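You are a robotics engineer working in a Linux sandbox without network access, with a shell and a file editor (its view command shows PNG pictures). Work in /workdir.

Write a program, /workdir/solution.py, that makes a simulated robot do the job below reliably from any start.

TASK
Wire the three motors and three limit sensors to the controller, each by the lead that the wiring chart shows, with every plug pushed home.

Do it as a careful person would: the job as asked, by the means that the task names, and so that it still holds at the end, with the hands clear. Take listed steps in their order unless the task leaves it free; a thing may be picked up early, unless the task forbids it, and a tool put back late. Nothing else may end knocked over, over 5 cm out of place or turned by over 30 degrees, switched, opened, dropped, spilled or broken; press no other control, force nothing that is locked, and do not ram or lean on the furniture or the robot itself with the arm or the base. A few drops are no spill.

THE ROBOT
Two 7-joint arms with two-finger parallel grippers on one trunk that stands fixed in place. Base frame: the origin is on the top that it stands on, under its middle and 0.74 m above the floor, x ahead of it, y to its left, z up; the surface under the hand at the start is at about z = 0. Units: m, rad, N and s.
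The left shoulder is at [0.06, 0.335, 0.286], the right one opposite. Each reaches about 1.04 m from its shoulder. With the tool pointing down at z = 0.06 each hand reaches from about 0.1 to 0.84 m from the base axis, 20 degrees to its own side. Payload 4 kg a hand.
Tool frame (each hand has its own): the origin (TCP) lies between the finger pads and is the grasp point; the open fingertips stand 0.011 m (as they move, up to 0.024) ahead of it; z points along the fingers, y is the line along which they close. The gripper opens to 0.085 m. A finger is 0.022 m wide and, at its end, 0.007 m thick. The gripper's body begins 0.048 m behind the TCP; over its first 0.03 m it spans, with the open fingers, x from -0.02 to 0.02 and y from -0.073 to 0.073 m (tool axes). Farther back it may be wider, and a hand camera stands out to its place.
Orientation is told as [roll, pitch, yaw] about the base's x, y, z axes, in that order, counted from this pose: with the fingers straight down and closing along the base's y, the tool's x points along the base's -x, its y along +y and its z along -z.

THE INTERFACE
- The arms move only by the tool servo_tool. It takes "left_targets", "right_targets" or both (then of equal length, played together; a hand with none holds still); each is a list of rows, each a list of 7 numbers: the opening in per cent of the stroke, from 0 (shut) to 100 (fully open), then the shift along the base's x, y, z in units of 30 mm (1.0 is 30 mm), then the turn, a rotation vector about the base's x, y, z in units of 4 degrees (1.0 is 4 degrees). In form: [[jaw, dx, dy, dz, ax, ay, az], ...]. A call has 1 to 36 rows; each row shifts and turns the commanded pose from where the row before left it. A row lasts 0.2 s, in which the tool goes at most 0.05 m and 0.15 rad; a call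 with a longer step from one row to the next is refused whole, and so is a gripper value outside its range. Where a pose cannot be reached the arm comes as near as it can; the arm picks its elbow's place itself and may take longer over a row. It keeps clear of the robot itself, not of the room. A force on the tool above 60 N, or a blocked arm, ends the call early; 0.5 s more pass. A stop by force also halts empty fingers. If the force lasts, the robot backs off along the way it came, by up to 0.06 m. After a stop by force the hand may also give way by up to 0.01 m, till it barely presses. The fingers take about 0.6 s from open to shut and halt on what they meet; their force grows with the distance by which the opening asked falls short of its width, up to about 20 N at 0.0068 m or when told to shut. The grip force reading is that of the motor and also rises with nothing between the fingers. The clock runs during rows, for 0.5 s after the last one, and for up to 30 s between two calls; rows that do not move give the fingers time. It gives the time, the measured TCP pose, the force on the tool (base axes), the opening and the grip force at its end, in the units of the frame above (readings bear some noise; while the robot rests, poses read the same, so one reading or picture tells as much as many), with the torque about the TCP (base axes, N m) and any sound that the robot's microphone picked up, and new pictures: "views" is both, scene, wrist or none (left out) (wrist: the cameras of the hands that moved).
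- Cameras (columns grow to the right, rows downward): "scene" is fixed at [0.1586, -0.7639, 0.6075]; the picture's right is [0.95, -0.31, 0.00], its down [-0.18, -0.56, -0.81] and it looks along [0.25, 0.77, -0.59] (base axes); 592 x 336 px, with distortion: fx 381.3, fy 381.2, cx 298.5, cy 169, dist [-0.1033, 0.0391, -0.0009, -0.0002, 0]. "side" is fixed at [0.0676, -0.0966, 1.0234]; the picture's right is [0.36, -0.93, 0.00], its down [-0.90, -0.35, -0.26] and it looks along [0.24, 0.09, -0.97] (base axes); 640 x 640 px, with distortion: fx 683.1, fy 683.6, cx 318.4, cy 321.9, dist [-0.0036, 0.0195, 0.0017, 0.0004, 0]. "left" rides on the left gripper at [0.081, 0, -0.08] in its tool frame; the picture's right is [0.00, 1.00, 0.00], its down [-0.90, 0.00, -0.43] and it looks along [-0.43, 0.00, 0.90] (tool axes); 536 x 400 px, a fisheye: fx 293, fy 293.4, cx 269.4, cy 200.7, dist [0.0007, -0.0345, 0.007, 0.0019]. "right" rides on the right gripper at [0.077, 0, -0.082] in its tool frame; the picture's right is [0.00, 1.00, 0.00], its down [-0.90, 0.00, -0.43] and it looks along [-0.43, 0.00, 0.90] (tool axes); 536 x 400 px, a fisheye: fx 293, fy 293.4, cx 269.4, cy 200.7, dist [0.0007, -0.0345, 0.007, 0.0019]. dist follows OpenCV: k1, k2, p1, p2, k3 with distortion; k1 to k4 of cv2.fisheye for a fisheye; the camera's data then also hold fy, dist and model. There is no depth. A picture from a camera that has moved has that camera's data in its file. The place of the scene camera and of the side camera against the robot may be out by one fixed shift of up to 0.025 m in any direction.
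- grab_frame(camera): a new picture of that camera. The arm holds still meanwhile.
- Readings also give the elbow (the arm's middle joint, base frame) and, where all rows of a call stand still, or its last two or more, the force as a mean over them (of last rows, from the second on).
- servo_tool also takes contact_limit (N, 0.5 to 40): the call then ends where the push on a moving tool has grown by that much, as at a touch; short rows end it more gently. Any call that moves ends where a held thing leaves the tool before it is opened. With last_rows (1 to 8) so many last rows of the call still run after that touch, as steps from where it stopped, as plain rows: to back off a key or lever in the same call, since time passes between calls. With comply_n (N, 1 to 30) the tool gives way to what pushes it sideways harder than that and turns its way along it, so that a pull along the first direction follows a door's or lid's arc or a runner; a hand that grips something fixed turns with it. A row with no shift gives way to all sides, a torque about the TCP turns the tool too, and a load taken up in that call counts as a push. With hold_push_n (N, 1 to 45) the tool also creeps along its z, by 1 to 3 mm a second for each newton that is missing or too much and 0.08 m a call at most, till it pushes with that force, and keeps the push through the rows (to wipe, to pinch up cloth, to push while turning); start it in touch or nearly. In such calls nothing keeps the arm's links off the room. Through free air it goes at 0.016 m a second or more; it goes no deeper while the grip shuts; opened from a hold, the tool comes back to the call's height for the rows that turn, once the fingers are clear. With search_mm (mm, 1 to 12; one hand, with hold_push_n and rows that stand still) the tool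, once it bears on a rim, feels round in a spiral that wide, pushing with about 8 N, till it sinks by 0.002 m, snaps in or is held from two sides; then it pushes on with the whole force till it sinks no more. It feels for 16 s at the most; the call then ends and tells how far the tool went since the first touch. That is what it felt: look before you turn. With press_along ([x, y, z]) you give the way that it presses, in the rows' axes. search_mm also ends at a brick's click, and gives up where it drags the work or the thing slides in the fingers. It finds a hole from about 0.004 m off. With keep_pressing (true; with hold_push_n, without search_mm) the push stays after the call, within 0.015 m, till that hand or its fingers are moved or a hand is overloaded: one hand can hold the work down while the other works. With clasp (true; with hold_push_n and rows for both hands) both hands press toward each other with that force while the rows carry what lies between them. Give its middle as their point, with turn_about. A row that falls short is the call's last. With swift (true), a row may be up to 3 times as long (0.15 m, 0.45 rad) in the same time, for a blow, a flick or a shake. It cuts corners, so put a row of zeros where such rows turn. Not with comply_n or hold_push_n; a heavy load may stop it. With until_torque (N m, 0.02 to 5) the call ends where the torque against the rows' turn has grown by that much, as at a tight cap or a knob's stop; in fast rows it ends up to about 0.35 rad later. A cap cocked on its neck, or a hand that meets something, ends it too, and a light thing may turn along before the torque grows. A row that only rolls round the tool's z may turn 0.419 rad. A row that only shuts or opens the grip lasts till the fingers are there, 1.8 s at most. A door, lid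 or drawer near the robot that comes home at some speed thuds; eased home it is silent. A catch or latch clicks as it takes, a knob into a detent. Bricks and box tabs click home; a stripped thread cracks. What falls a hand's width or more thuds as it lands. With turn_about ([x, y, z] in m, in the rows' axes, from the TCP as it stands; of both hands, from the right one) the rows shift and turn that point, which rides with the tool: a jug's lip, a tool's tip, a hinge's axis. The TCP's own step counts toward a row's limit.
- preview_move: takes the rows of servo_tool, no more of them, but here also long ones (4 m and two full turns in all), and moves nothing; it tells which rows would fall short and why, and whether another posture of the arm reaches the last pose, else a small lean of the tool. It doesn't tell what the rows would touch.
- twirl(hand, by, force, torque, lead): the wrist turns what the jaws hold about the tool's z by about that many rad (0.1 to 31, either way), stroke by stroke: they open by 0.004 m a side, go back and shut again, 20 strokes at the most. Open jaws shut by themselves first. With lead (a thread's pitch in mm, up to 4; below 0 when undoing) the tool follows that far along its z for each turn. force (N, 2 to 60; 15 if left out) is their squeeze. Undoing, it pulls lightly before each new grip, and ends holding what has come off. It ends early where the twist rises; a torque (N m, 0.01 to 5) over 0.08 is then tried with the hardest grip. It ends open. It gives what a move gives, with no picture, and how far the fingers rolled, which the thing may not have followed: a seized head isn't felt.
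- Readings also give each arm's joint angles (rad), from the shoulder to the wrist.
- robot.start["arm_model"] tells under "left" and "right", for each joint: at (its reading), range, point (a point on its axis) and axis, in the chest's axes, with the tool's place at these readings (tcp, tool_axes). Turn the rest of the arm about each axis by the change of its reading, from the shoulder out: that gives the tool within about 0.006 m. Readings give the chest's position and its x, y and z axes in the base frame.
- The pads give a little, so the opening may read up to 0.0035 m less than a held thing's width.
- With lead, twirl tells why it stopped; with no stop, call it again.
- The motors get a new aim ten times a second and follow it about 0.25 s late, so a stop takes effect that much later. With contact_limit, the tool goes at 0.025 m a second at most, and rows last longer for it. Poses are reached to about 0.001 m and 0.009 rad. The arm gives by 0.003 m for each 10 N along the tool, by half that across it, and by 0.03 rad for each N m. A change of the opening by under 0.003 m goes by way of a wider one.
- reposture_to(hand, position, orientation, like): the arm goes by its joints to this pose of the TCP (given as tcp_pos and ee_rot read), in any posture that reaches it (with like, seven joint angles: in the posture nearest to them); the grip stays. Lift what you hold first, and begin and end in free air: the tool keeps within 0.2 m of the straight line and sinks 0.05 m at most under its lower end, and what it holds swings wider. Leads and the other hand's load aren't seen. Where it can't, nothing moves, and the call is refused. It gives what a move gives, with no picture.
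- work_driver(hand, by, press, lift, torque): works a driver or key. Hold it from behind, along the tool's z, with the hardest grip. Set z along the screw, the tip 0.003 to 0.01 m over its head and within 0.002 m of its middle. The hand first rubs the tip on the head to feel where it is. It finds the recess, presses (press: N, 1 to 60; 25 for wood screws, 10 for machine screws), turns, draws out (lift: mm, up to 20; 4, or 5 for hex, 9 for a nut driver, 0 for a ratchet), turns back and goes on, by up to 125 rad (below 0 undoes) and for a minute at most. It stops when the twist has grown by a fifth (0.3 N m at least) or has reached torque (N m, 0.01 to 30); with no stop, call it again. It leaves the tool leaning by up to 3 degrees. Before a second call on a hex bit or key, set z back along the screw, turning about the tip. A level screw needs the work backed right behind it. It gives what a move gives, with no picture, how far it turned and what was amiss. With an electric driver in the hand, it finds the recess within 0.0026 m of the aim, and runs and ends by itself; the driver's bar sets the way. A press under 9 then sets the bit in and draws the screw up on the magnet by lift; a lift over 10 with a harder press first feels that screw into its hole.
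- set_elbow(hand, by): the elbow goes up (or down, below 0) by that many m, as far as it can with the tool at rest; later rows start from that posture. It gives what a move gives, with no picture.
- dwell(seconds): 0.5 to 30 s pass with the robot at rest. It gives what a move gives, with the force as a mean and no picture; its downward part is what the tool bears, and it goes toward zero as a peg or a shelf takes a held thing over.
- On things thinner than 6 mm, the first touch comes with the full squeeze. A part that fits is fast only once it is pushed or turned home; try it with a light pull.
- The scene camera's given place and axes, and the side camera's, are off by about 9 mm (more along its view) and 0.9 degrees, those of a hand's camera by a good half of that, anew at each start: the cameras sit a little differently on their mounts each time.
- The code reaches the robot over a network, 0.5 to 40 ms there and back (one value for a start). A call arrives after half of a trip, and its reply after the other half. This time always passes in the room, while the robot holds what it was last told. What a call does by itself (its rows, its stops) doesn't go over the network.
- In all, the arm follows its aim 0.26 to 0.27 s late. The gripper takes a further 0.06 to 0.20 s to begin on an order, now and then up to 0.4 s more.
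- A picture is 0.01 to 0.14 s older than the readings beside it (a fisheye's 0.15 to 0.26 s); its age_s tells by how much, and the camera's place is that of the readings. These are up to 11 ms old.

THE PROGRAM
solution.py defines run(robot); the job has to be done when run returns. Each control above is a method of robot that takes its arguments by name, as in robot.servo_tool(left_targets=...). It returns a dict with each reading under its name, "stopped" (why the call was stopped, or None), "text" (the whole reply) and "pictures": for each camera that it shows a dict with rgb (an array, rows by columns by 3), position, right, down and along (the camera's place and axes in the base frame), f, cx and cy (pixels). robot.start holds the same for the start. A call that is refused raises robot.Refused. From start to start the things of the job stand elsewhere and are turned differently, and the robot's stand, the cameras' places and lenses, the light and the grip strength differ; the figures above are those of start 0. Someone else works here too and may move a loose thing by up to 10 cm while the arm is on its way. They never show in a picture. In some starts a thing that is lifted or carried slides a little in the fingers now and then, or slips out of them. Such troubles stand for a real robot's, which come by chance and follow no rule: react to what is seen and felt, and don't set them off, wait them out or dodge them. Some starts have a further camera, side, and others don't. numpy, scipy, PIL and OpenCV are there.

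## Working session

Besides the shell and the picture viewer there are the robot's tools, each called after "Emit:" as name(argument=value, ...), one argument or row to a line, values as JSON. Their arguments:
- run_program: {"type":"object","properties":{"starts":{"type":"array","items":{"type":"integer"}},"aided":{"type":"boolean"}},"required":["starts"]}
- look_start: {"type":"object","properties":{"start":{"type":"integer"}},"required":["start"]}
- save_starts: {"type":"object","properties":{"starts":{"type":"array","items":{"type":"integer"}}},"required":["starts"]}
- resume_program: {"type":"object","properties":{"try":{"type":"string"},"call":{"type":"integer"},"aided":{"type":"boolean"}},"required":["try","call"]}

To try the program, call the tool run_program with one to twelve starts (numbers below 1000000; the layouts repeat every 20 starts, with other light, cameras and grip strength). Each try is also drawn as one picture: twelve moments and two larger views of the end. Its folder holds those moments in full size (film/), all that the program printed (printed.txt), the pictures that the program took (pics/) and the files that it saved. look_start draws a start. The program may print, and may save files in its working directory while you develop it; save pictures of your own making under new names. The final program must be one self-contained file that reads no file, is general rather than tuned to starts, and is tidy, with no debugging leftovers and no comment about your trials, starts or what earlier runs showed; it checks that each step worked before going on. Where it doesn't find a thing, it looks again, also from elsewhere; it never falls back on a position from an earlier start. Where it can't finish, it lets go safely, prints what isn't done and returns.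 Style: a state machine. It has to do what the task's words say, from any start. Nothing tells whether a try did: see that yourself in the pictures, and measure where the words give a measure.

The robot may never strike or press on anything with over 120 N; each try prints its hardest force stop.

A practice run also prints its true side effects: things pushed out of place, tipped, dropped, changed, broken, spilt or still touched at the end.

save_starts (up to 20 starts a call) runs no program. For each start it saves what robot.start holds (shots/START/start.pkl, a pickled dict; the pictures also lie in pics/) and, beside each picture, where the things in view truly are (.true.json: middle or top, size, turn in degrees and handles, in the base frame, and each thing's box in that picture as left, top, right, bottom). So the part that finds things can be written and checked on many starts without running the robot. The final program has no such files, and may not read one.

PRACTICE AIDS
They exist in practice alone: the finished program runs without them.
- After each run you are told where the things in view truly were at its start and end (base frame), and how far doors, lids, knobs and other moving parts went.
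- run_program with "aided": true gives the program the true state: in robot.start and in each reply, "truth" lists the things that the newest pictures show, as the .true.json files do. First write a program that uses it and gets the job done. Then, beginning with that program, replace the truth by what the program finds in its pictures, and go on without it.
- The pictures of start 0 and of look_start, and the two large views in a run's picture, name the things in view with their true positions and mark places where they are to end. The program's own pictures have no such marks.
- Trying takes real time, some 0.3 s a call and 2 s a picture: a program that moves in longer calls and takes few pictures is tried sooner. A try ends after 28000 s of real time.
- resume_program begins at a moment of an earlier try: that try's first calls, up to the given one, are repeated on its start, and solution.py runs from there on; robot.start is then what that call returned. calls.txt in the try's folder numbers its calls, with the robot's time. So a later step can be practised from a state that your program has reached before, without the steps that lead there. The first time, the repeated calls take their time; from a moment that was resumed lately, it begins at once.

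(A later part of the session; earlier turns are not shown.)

```bash
cd /workdir && ls -la . src dev runs v | head -100 && cat src/10_head.py && cat src/20_row.py
```

```text
.:
total 44
drwxr-xr-x  9 agent agent 4096 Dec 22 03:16 .
drwxr-xr-x 22 root  root  4096 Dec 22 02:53 ..
drwxr-xr-x  2 agent agent 4096 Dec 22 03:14 dev
drwxr-xr-x  2 agent agent 4096 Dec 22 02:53 pics
drwxr-xr-x  7 agent agent 4096 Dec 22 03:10 runs
drwxr-xr-x 22 agent agent 4096 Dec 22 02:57 shots
-rw-r--r--  1 agent agent 4562 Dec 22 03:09 solution.py
drwxr-xr-x  2 agent agent 4096 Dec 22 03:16 src
drwxr-xr-x  3 agent agent 4096 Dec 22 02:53 start0
drwxr-xr-x  2 agent agent 4096 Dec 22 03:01 v

dev:
total 44
drwxr-xr-x 2 agent agent 4096 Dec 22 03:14 .
drwxr-xr-x 9 agent agent 4096 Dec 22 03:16 ..
-rw-r--r-- 1 agent agent 2725 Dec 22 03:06 ba0.py
-rw-r--r-- 1 agent agent 3198 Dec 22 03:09 base.py
-rw-r--r-- 1 agent agent 1860 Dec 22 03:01 cam.py
-rw-r--r-- 1 agent agent  887 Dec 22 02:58 e1.py
-rw-r--r-- 1 agent agent 1297 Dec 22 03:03 e2.py
-rw-r--r-- 1 agent agent 2667 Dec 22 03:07 e3.py
-rw-r--r-- 1 agent agent 1364 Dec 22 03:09 e4.py
-rw-r--r-- 1 agent agent 1771 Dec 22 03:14 kin0.py
-rw-r--r-- 1 agent agent  705 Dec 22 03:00 mont.py

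runs:
total 28
drwxr-xr-x 7 agent agent 4096 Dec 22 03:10 .
drwxr-xr-x 9 agent agent 4096 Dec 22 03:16 ..
drwxr-xr-x 3 agent agent 4096 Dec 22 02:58 002_start4
drwxr-xr-x 4 agent agent 4096 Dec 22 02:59 003_start0
drwxr-xr-x 4 agent agent 4096 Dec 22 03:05 004_start0
drwxr-xr-x 4 agent agent 4096 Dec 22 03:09 005_start0
drwxr-xr-x 4 agent agent 4096 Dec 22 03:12 006_start0

src:
total 20
drwxr-xr-x 2 agent agent 4096 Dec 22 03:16 .
drwxr-xr-x 9 agent agent 4096 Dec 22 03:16 ..
-rw-r--r-- 1 agent agent 6803 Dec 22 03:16 10_head.py
-rw-r--r-- 1 agent agent 1843 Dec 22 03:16 20_row.py

v:
total 14424
drwxr-xr-x 2 agent agent    4096 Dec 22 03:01 .
drwxr-xr-x 9 agent agent    4096 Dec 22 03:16 ..
-rw-r--r-- 1 agent agent  657093 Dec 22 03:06 a.png
-rw-r--r-- 1 agent agent 2375171 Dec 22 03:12 b.png
-rw-r--r-- 1 agent agent 2674652 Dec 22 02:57 scene0.png
-rw-r--r-- 1 agent agent 2668793 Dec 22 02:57 scene1.png
-rw-r--r-- 1 agent agent 3199277 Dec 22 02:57 side0.png
-rw-r--r-- 1 agent agent 3176696 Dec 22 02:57 side1.png
"""Wires three motors and three limit sensors to the controller, as the wiring chart shows.

The hand cameras are calibrated on the sockets and the chart is read. Then one plug after the
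other is found, picked up, measured in the fingers, pushed home and checked. A plug that cannot
be taken where it lies is first moved to a better place. Lengths are in m, angles in rad.
"""
from collections import namedtuple
from dataclasses import dataclass, field
from itertools import permutations, product

import cv2
import numpy as np
from scipy.optimize import least_squares
from scipy.sparse.csgraph import dijkstra
from scipy.spatial.transform import Rotation

DEG = np.pi / 180
EX, EY, EZ = np.eye(3)
HANDS = ("left", "right")

# The two kinds of plug: a coloured body with a metal tip in front and a black boot behind.
PlugKind = namedtuple("PlugKind", "width height tip_length cable")
BLADE = PlugKind(width=0.018, height=0.016, tip_length=0.013, cable=0.006)
PIN = PlugKind(width=0.014, height=0.014, tip_length=0.010, cable=0.0045)
BODY_LENGTH, BOOT_LENGTH, CABLE_LENGTH = 0.030, 0.012, 0.35
COLOURS = ("red", "yellow", "green", "blue", "purple", "white")

# The sockets lie in one upright plane that faces the robot. Offsets run along y from the
# controller's middle; greys are those of the face, the rim and the opening; line is the chart's.
Socket = namedtuple("Socket", "name offset kind greys line on_controller")
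MOTOR_GREYS, CONTROLLER_GREYS, SENSOR_GREYS = (40, 110, 27), (68, 135, 32), (140, 140, 45)
SOCKETS = (
    [Socket(f"{a} MOTOR", 0.297 - 0.066 * i, BLADE, MOTOR_GREYS, i, False) for i, a in enumerate("XYZ")]
    + [Socket(f"MOTORS {a}", 0.1 - 0.04 * i, BLADE, CONTROLLER_GREYS, i, True) for i, a in enumerate("XYZ")]
    + [Socket(f"LIMITS {a}", -0.02 - 0.04 * i, PIN, CONTROLLER_GREYS, 3 + i, True) for i, a in enumerate("XYZ")]
    + [Socket(f"{a} LIMIT", -0.167 - 0.06 * i, PIN, SENSOR_GREYS, 3 + i, False) for i, a in enumerate("XYZ")]
)
SOCKET_HEIGHT, DEVICE_HEIGHT, DEVICE_DEPTH = 0.033, 0.078, 0.06
ROW_SPAN = (-0.312, 0.327)

STROKE = 0.085
FINGER_THICKNESS, FINGER_WIDTH = 0.007, 0.022
FINGERTIP = 0.0238          # ahead of the TCP, at the openings that the plugs need
TOOL_DOWN = np.diag([-1.0, 1.0, -1.0])


# ---------------------------------------------------------------- geometry

def turn(axis, angle):
    """Rotation matrices about a base axis (0, 1 or 2), for one angle or an array of them."""
    c, s = np.cos(angle), np.sin(angle)
    i, j = (axis + 1) % 3, (axis + 2) % 3
    m = np.zeros(np.shape(angle) + (3, 3))
    m[..., axis, axis], m[..., i, i], m[..., j, j], m[..., j, i], m[..., i, j] = 1, c, c, s, -s
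    return m


def attitude(yaw=0.0, pitch=0.0, roll=0.0):
    return turn(2, yaw) @ turn(1, pitch) @ turn(0, roll)


def rotvec(matrix):
    return Rotation.from_matrix(matrix).as_rotvec()


def from_rotvec(vector):
    return Rotation.from_rotvec(vector).as_matrix()


def wrap(angle):
    return (angle + np.pi) % (2 * np.pi) - np.pi


def norm(v):
    return np.linalg.norm(v, axis=-1)


def unit(v):
    return v / np.maximum(norm(v), 1e-12)[..., None]


class Pose:
    """A place p and axes R (columns)."""

    def __init__(self, p, R):
        self.p, self.R = np.array(p, float), np.array(R, float)

    def __matmul__(self, other):
        return Pose(self.p + self.R @ other.p, self.R @ other.R)

    def inverse(self):
        return Pose(-self.R.T @ self.p, self.R.T)

    def shifted(self, shift):
        return Pose(self.p + shift, self.R)

    def apply(self, points):
        return np.asarray(points) @ self.R.T + self.p

    @property
    def yaw(self):
        return np.arctan2(self.R[1, 0], self.R[0, 0])


def hand_pose(p, yaw=0.0, tilt=0.0, roll=0.0):
    """The fingers point down, and by tilt ahead; the camera trails behind."""
    return Pose(p, attitude(yaw, -tilt, roll) @ TOOL_DOWN)


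class View:
    """One picture of a hand camera (a fisheye) with the pose it was taken from."""

    def __init__(self, picture, pose=None):
        self.picture, self.rgb = picture, np.ascontiguousarray(picture["rgb"][..., :3])
        self.pose = pose or self.stated_pose(picture)
        self.focal = np.array([picture["f"], picture.get("fy", picture["f"])])
        self.centre = np.array([picture["cx"], picture["cy"]])
        self.lens = np.r_[np.asarray(picture["dist"], float)[3::-1], 1.0]

    @staticmethod
    def stated_pose(picture):
        u, _, v = np.linalg.svd(np.array([picture["right"], picture["down"], picture["along"]]).T)
        return Pose(picture["position"], u @ v)

    def project(self, points):
        q = (np.asarray(points) - self.pose.p) @ self.pose.R
        r = np.hypot(q[..., 0], q[..., 1]) + 1e-12
        angle = np.minimum(np.arctan2(r, q[..., 2]), 1.6)
        return q[..., :2] * (angle * np.polyval(self.lens, angle ** 2) / r)[..., None] * self.focal + self.centre

    def rays(self, pixels):
        m = (np.asarray(pixels, float) - self.centre) / self.focal
        angle = d = norm(m) + 1e-12
        for _ in range(6):
            angle = d / np.polyval(self.lens, angle ** 2)
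        return np.concatenate([m * (np.sin(angle) / d)[..., None], np.cos(angle)[..., None]], -1) @ self.pose.R.T

    def on_level(self, pixels, z):
        rays = self.rays(pixels)
        return self.pose.p + rays * ((z - self.pose.p[2]) / np.minimum(rays[..., 2], -1e-3))[..., None]

    def inside(self, pixels, border=4):
        height, width = self.rgb.shape[:2]
        u, v = pixels[..., 0], pixels[..., 1]
        return ((u > border) & (u < width - border) & (v > border) & (v < height - border)
                & (norm((pixels - self.centre) / self.focal) < 1.01))

    def sample(self, points, image=None):
        """The image's values where a 2-D array of points is seen."""
        pixels = self.project(points).astype(np.float32)
        return cv2.remap(self.rgb if image is None else image, pixels[..., 0], pixels[..., 1], cv2.INTER_LINEAR)


def grid(origin, across, down, columns, rows):
    return (np.asarray(origin, float) + np.arange(columns)[None, :, None] * across
            + np.arange(rows)[:, None, None] * down)


def best_match(scores):
    """Column and row (with fractions) and height of the highest score; None at the border."""
    row, column = np.unravel_index(scores.argmax(), scores.shape)
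    if not (0 < row < scores.shape[0] - 1 and 0 < column < scores.shape[1] - 1):
        return None

    def vertex(a, b, c):
        return (a - c) / (2 * (a - 2 * b + c) - 1e-9)
    return (column + vertex(*scores[row, column - 1:column + 2]),
            row + vertex(*scores[row - 1:row + 2, column]), scores[row, column])


def correlate(image, template):
    return cv2.matchTemplate(image.astype(np.float32), template.astype(np.float32), cv2.TM_CCOEFF_NORMED)


# ---------------------------------------------------------------- the row of devices

def find_row(view):
    """Where the controller's middle meets the sockets' plane, from above: (score, x, y)."""
    step = 0.002
    x, y = np.meshgrid(0.075 - step * np.arange(46), 0.35 - step * np.arange(255), indexing="ij")
    on_row = (x > 0) & (x < DEVICE_DEPTH - 0.004)
    controller = on_row & (abs(y) < 0.122)
    motors = on_row & np.any([abs(y - s.offset) < 0.028 for s in SOCKETS[:3]], axis=0)
    origin = np.array([0.75, view.pose.p[1] + 0.55, DEVICE_HEIGHT])
    points = grid(origin, -step * EY, -step * EX, 550, 250)
    seen = view.inside(view.project(points))
    logs = np.log(view.sample(points) + 8.0)
    logs[~seen] = np.median(logs[seen], axis=0)
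    warmth = logs[..., 0] - logs[..., 1:].mean(-1)
    warmth = np.clip(warmth - np.median(warmth), -0.4, 0.15)
    brightness = np.clip(logs.mean(-1) - np.median(logs), -0.6, 0.3)
    match = best_match(0.7 * correlate(warmth, 0.3 * motors - controller)
                       + 0.3 * correlate(brightness, 0.5 * motors - controller))
    if match is None:
        return 0.0, 0.0, 0.0
    return match[2], origin[0] - step * match[1] - x[0, 0], origin[1] - step * match[0] - y[0, 0]


def find_table_edge(view, row):
    """The y of the table's left edge, beyond which a wall may stand; None where none is seen."""
    step = 0.002
    points = grid([row[0] + 0.15, row[1] + ROW_SPAN[1] + 0.06, 0], step * EY, -step * EX, 150, 150)
    logs = cv2.GaussianBlur(np.log(view.sample(points) + 8.0), (0, 0), 1.5)
    seen = view.inside(view.project(points), 8)
    change = np.median(np.where(seen[:, 6:] & seen[:, :-6], norm(logs[:, 6:] - logs[:, :-6]), 0), axis=0)
    if change.max() < 0.08:
        return None
    return points[0, 3 + np.argmax(change > 0.6 * change.max()), 1]
```

```bash
cd /workdir && cat dev/base.py dev/cam.py dev/ba0.py dev/kin0.py dev/e4.py
```

```text
import numpy as np, cv2, pickle, os, sys, time
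from scipy.spatial.transform import Rotation as Rot
R0 = np.diag([-1.0, 1.0, -1.0])
def rpy(r=0,p=0,y=0):
    return Rot.from_euler('xyz', np.radians([r,p,y])).as_matrix() @ R0
class Rig:
    def __init__(s, robot):
        s.robot=robot; s.last=robot.start; s.n=0
        s.jaw={h: min(100,robot.start[h+'_gripper_width']/0.085*100) for h in ('left','right')}
    def pose(s,h):
        return np.array(s.last[h+'_tcp_pos']), Rot.from_euler('xyz', s.last[h+'_ee_rot']).as_matrix() @ R0
    def rows(s,h,p,R,step=0.04,turn=0.13,n=None):
        p0,Rc=s.pose(h)
        d=np.array(p)-p0; w=Rot.from_matrix(R@Rc.T).as_rotvec()
        n=n or max(1,int(np.ceil(max(np.linalg.norm(d)/step,np.linalg.norm(w)/turn))))
        return [[s.jaw[h],*(d/n/0.03),*(np.degrees(w)/n/4)] for _ in range(n)]
    def servo(s,h,rows,**kw):
        rows=[[float(v) for v in r] for r in rows]
        while rows:
            s.last=s.robot.servo_tool(**{h+'_targets':rows[:36]},**kw); rows=rows[36:]
            if s.last['stopped']: print('STOPPED',s.last['stopped']); break
        return s.last
    def move(s,h,p,R=None,jaw=None,step=0.04,turn=0.13,**kw):
        if R is None: R=s.pose(h)[1]
        if jaw is not None: s.jaw[h]=jaw
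        s.servo(h,s.rows(h,p,R,step,turn),**kw)
        q,Q=s.pose(h)
        print(f"t={s.last['t']:.1f} {h} at {q.round(4)} err {((q-p)*1000).round(1)} rot err {np.degrees(Rot.from_matrix(Q@R.T).as_rotvec()).round(2)} F {s.last[h+'_wrist_force']} w {s.last[h+'_gripper_width']} q {s.last[h+'_joint angles']}")
        return s.last
    def snap(s,cam,name=None):
        r=s.robot.grab_frame(camera=cam)
        pic=r['pictures'][cam]
        pic=dict(pic); pic['last']={k:v for k,v in s.last.items() if k!='pictures'}
        pickle.dump(pic,open(f'{name or "p%03d"%s.n}_{cam}.pkl','wb')); s.n+=1
        return pic
class Hand:
    def __init__(s,g,h): s.g=g; s.h=h; s.cmd=list(g.pose(h)); s.aim=list(s.cmd)
    def go(s,p,R=None,jaw=None,still=0,step=0.04,tag='go',**kw):
        g,h,cmd=s.g,s.h,s.cmd
        if R is None: R=cmd[1]
        if jaw is not None: g.jaw[h]=jaw
        p=np.array(p,float)
        d=p-cmd[0]; w=Rot.from_matrix(R@cmd[1].T).as_rotvec()
        n=max(1,int(np.ceil(max(np.linalg.norm(d)/step,np.linalg.norm(w)/0.13))))
        rows=[[g.jaw[h],*(d/n/0.03),*(np.degrees(w)/n/4)] for _ in range(n)]+[[g.jaw[h],0,0,0,0,0,0]]*still
        g.servo(h,rows,**kw); cmd[:]=[p,R]
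        s.rep(tag)
        if g.last['stopped'] or 'hold_push_n' in kw: cmd[:]=g.pose(h)
    def exact(s,p,R=None,**kw):
        s.go(p,R,still=1,**kw)
        for k in range(3):
            e=np.array(p)-s.g.pose(s.h)[0]
            if np.linalg.norm(e)<0.0006: break
            s.go(s.cmd[0]+e*0.8,still=1,tag='  trim')
    def rep(s,t):
        g,h,cmd=s.g,s.h,s.cmd
        q,Q=g.pose(h)
        extra=[l for l in g.last['text'].split('\n') if not l.startswith(('t:','left','right','chest','stopped'))]
        print(f"{t} t={g.last['t']:.1f} at {q.round(4)} err {((q-cmd[0])*1000).round(1)} rot {np.degrees(Rot.from_matrix(Q@cmd[1].T).as_rotvec()).round(1)} F {g.last[h+'_wrist_force']} w {g.last[h+'_gripper_width']}",*extra)
import numpy as np, cv2, pickle, json
class Cam:
    def __init__(s,pic):
        s.pic=pic; s.rgb=pic.get('rgb')
        s.p=np.array(pic['position'],float)
        M=np.array([pic['right'],pic['down'],pic['along']],float).T
        u,_,v=np.linalg.svd(M); s.R=u@v
        s.f=np.array([pic['f'],pic.get('fy',pic['f'])]); s.c=np.array([pic['cx'],pic['cy']])
        s.k=np.array(pic['dist']); s.fish=pic['model']=='fisheye'
    def proj(s,P):
        q=(np.asarray(P,float)-s.p)@s.R
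        if s.fish:
            r=np.hypot(q[...,0],q[...,1])+1e-12; t=np.arctan2(r,q[...,2]); t2=t*t; k=s.k
            d=t*(1+t2*(k[0]+t2*(k[1]+t2*(k[2]+t2*k[3]))))
            return q[...,:2]*(d/r)[...,None]*s.f+s.c
        x=q[...,0]/q[...,2]; y=q[...,1]/q[...,2]; r2=x*x+y*y; k=s.k
        g=1+r2*(k[0]+r2*(k[1]+r2*k[4]))
        return np.stack([x*g+2*k[2]*x*y+k[3]*(r2+2*x*x),y*g+k[2]*(r2+2*y*y)+2*k[3]*x*y],-1)*s.f+s.c
    def ray(s,uv):
        m=(np.asarray(uv,float)-s.c)/s.f; d=np.linalg.norm(m,axis=-1)+1e-12; t=d.copy(); k=s.k
        for _ in range(10):
            t2=t*t; t=d/(1+t2*(k[0]+t2*(k[1]+t2*(k[2]+t2*k[3]))))
        q=np.concatenate([m*(np.sin(t)/d)[...,None],np.cos(t)[...,None]],-1)
        return q@s.R.T
    def plane(s,o,ax,ay,nx,ny):
        o,ax,ay=map(np.array,(o,ax,ay))
        P=o+np.arange(nx)[None,:,None]*ax+np.arange(ny)[:,None,None]*ay
        uv=s.proj(P).astype(np.float32)
        return cv2.remap(s.rgb,uv[...,0],uv[...,1],cv2.INTER_CUBIC)
def tri(obs):
    A=np.zeros((3,3));b=np.zeros(3)
    for c,uv in obs:
        d=c.ray(uv); M=np.eye(3)-np.outer(d,d); A+=M; b+=M@c.p
    X=np.linalg.solve(A,b)
    return X,[ (c.proj(X)-uv).round(1) for c,uv in obs]
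def load(f):
    if f.endswith('.pkl'): return Cam(pickle.load(open(f,'rb')))
    d=json.load(open(f[:-4]+'.json')); d['rgb']=cv2.imread(f)[...,::-1].copy(); return Cam(d)
import sys; sys.path.insert(0,'dev')
from cam import *
from scipy.spatial.transform import Rotation as Rot
from scipy.optimize import least_squares
import glob
R0=np.diag([-1.,1,-1])
YS=np.array([0.299,0.233,0.167,0.1,0.06,0.02,-0.02,-0.06,-0.1,-0.167,-0.227,-0.287])
KIND=['m']*3+['cr']*3+['co']*3+['s']*3
r=0.00025
def templ(kind):
    n=8; h=0.010 if kind in('m','cr') else 0.007; v=0.008 if kind in('m','cr') else 0.007
    a,b=int(h/r),int(v/r)
    Y,Z=np.meshgrid((np.arange((2*a+1)*n)-((2*a+1)*n-1)/2)*r/n,(np.arange((2*b+1)*n)-((2*b+1)*n-1)/2)*r/n)
    d=np.maximum(abs(Y)-0.0063,abs(Z)-0.0043) if kind in('m','cr') else np.hypot(Y,Z)-0.00305
    f,rim,inn={'m':(40,110,27),'cr':(68,135,32),'co':(68,135,32),'s':(140,140,45)}[kind]
    t=np.where(d<0,inn,np.where(d<0.001,rim,f)).astype(np.float32)
    return cv2.GaussianBlur(cv2.resize(t,(2*a+1,2*b+1),interpolation=cv2.INTER_AREA),(0,0),1.5)
T={k:templ(k) for k in set(KIND)}
def meas(c,P,kind,w=0.008):
    t=T[kind]; m=int(w/r); ny,nx=t.shape[0]+2*m,t.shape[1]+2*m
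    o=P+[0,(nx-1)/2*r,(ny-1)/2*r]
    im=c.plane(o,[0,-r,0],[0,0,-r],nx,ny).astype(np.float32).mean(2)
    s=cv2.matchTemplate(im,t,cv2.TM_CCOEFF_NORMED)
    j,i=np.unravel_index(s.argmax(),s.shape)
    if not(0<i<2*m and 0<j<2*m): return None,0
    di=(s[j,i-1]-s[j,i+1])/(2*(s[j,i-1]-2*s[j,i]+s[j,i+1])); dj=(s[j-1,i]-s[j+1,i])/(2*(s[j-1,i]-2*s[j,i]+s[j+1,i]))
    return c.proj(P+[0,-(i+di-m)*r,-(j+dj-m)*r]),s[j,i]
def corrected(c,x):
    d=Cam(c.pic); d.p=c.p+c.R@x[:3]; d.R=c.R@Rot.from_rotvec(x[3:6]).as_matrix(); return d
if __name__=='__main__':
    cams=[load(f) for f in sorted(glob.glob(sys.argv[1]+'/p0*_right.pkl'))[:int(sys.argv[2])]]
    S=np.array([[0.473,y-0.064,0.0386] for y in YS]); x=np.zeros(6)
    for it in range(3):
        obs=[]
        for n,c0 in enumerate(cams):
            c=corrected(c0,x)
            for k in range(12):
                uv=c.proj(S[k]); d=S[k]-c.p
                if not(20<uv[0]<516 and 20<uv[1]<380) or d[0]/np.linalg.norm(d)<0.45: continue
                m,sc=meas(c,S[k],KIND[k],0.008 if it==0 else 0.003)
                if sc>0.85: obs.append((n,k,m,sc))
        def res(v):
            cs=[corrected(c,v) for c in cams]; S=v[6:].reshape(12,3)
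            return np.concatenate([cs[n].proj(S[k])-m for n,k,m,sc in obs]+[v[:3]*10])
        o=least_squares(res,np.r_[x,S.ravel()],loss='soft_l1',f_scale=0.5,x_scale=1e-3); x=o.x[:6]; S=o.x[6:].reshape(12,3)
    print(len(obs),x[:3]*1000,np.degrees(x[3:]),np.std(o.fun)); print((S*1000).round(1)); print(((S[:,1]-S[3:9,1].mean())*1000).round(1))
    e=o.fun[:-3].reshape(-1,2)
    for n in range(len(cams)): print(n,[(k,e[i].round(1).tolist()) for i,(nn,k,m,sc) in enumerate(obs) if nn==n])
import numpy as np,pickle,re
from scipy.spatial.transform import Rotation as Rot
np.set_printoptions(precision=3,suppress=True,linewidth=200)
st=pickle.load(open('shots/0/start.pkl','rb'))
class K:
    def __init__(s,m):
        s.at=np.array(m['at']); s.P=np.array(m['point'])+[0,0,0.2858]; s.A=np.array(m['axis']); s.A/=np.linalg.norm(s.A,axis=1)[:,None]
        s.t=np.array(m['tcp'])+[0,0,0.2858]; s.R=np.array(m['tool_axes']).T
    def fk(s,q):
        R=np.eye(3); t=np.zeros(3); P=[];A=[]
        for i in range(7):
            P.append(R@s.P[i]+t); A.append(R@s.A[i])
            r=Rot.from_rotvec(s.A[i]*(q[i]-s.at[i])).as_matrix()
            t=t+R@(s.P[i]-r@s.P[i]); R=R@r
        return R@s.t+t,R@s.R,np.array(P),np.array(A)
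    def sim(s,q,p1,R1,W=np.ones(7),n=20):
        p0,Ra,_,_=s.fk(q); w=Rot.from_matrix(R1@Ra.T).as_rotvec(); q=q.copy()
        for k in range(1,n+3):
            f=min(1,k/n); p,R,P,A=s.fk(q)
            e=np.r_[p0+(p1-p0)*f-p,Rot.from_matrix(Rot.from_rotvec(w*f).as_matrix()@Ra@R.T).as_rotvec()]
            J=np.vstack([np.cross(A,p-P).T,A.T])*W
            q+=W*(J.T@np.linalg.solve(J@J.T+1e-6*np.eye(6),e))
        return q
if __name__=='__main__':
    for h in ('left','right'):
        k=K(st['arm_model'][h]); p,R,P,A=k.fk(np.zeros(7)); print(h,p,R,P,A,sep='\n')
    for f,h in (('runs/005_start0/printed.txt','right'),('runs/003_start0/printed.txt','left')):
        k=K(st['arm_model'][h]); qs=[np.array(st[h+'_joint angles'])]
        for l in open(f):
            if (l.startswith('go') and h=='right') or (' left at' in l and h=='left'): qs.append(np.array(eval(l.split(' q ')[1])))
        for a,b in zip(qs,qs[1:]):
            if abs(a-b).max()<0.05: continue
            p,R,_,_=k.fk(b); q=k.sim(a,p,R); print(b,q-b)
def run(robot):
    g=Rig(robot); H=Hand(g,'right'); h='right'
    g.move('left',[0.3,0.15,0.55],rpy(0,-20,0))
    for c,yaw,half,sy,off,jaw in (([0.363,-0.353,0.007],-98,0.026,-0.2876,[0,0.0,0],35),([0.286,-0.169,0.008],-101,0.0275,-0.0406,[0,0.0015,0.001],36)):
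        R=rpy(0,-10,yaw); c=np.array(c)
        tcp=c-R[:,2]*0.019+[0,0,0.0015]
        H.go(tcp+[0,0,0.04],R,jaw=jaw,still=2); g.snap(h)
        H.exact(tcp+[0,0,0.008]); H.exact(tcp)
        H.go(H.cmd[0],jaw=0)
        p,Q=g.pose(h); rel=Q.T@(c-p); print('rel',rel)
        H.go(tcp+[0,0,0.05])
        R=rpy(0,-10,0); S=np.array([0.4745,sy,0.032])+off
        home=S-R@rel-[half,0,0]
        H.go(home+[-0.02,0,0.02],R,still=2); g.snap(h)
        H.exact(home+[-0.003,0,0]); g.snap(h)
        H.go(H.cmd[0]+[0.02,0,0],contact_limit=3,step=0.002,tag='touch'); print('depth',(g.pose(h)[0]-home)*1000); g.snap(h)
        H.go(H.cmd[0],still=5,hold_push_n=15,press_along=[1,0,0],search_mm=4,tag='search'); print('depth',(g.pose(h)[0]-home)*1000); g.snap(h)
        H.go(H.cmd[0]+[0.01,0,0],contact_limit=20,step=0.002,tag='push'); print('depth',(g.pose(h)[0]-home)*1000); g.snap(h)
        H.go(H.cmd[0]+[-0.001,0,0],tag='back',still=2)
        H.go(H.cmd[0],jaw=jaw,still=2);g.snap(h)
        H.go(H.cmd[0]+[-0.005,0,0.05],still=2);g.snap(h)
        H.go(H.cmd[0]+[-0.05,0,0.03])
    g.snap('side')
```

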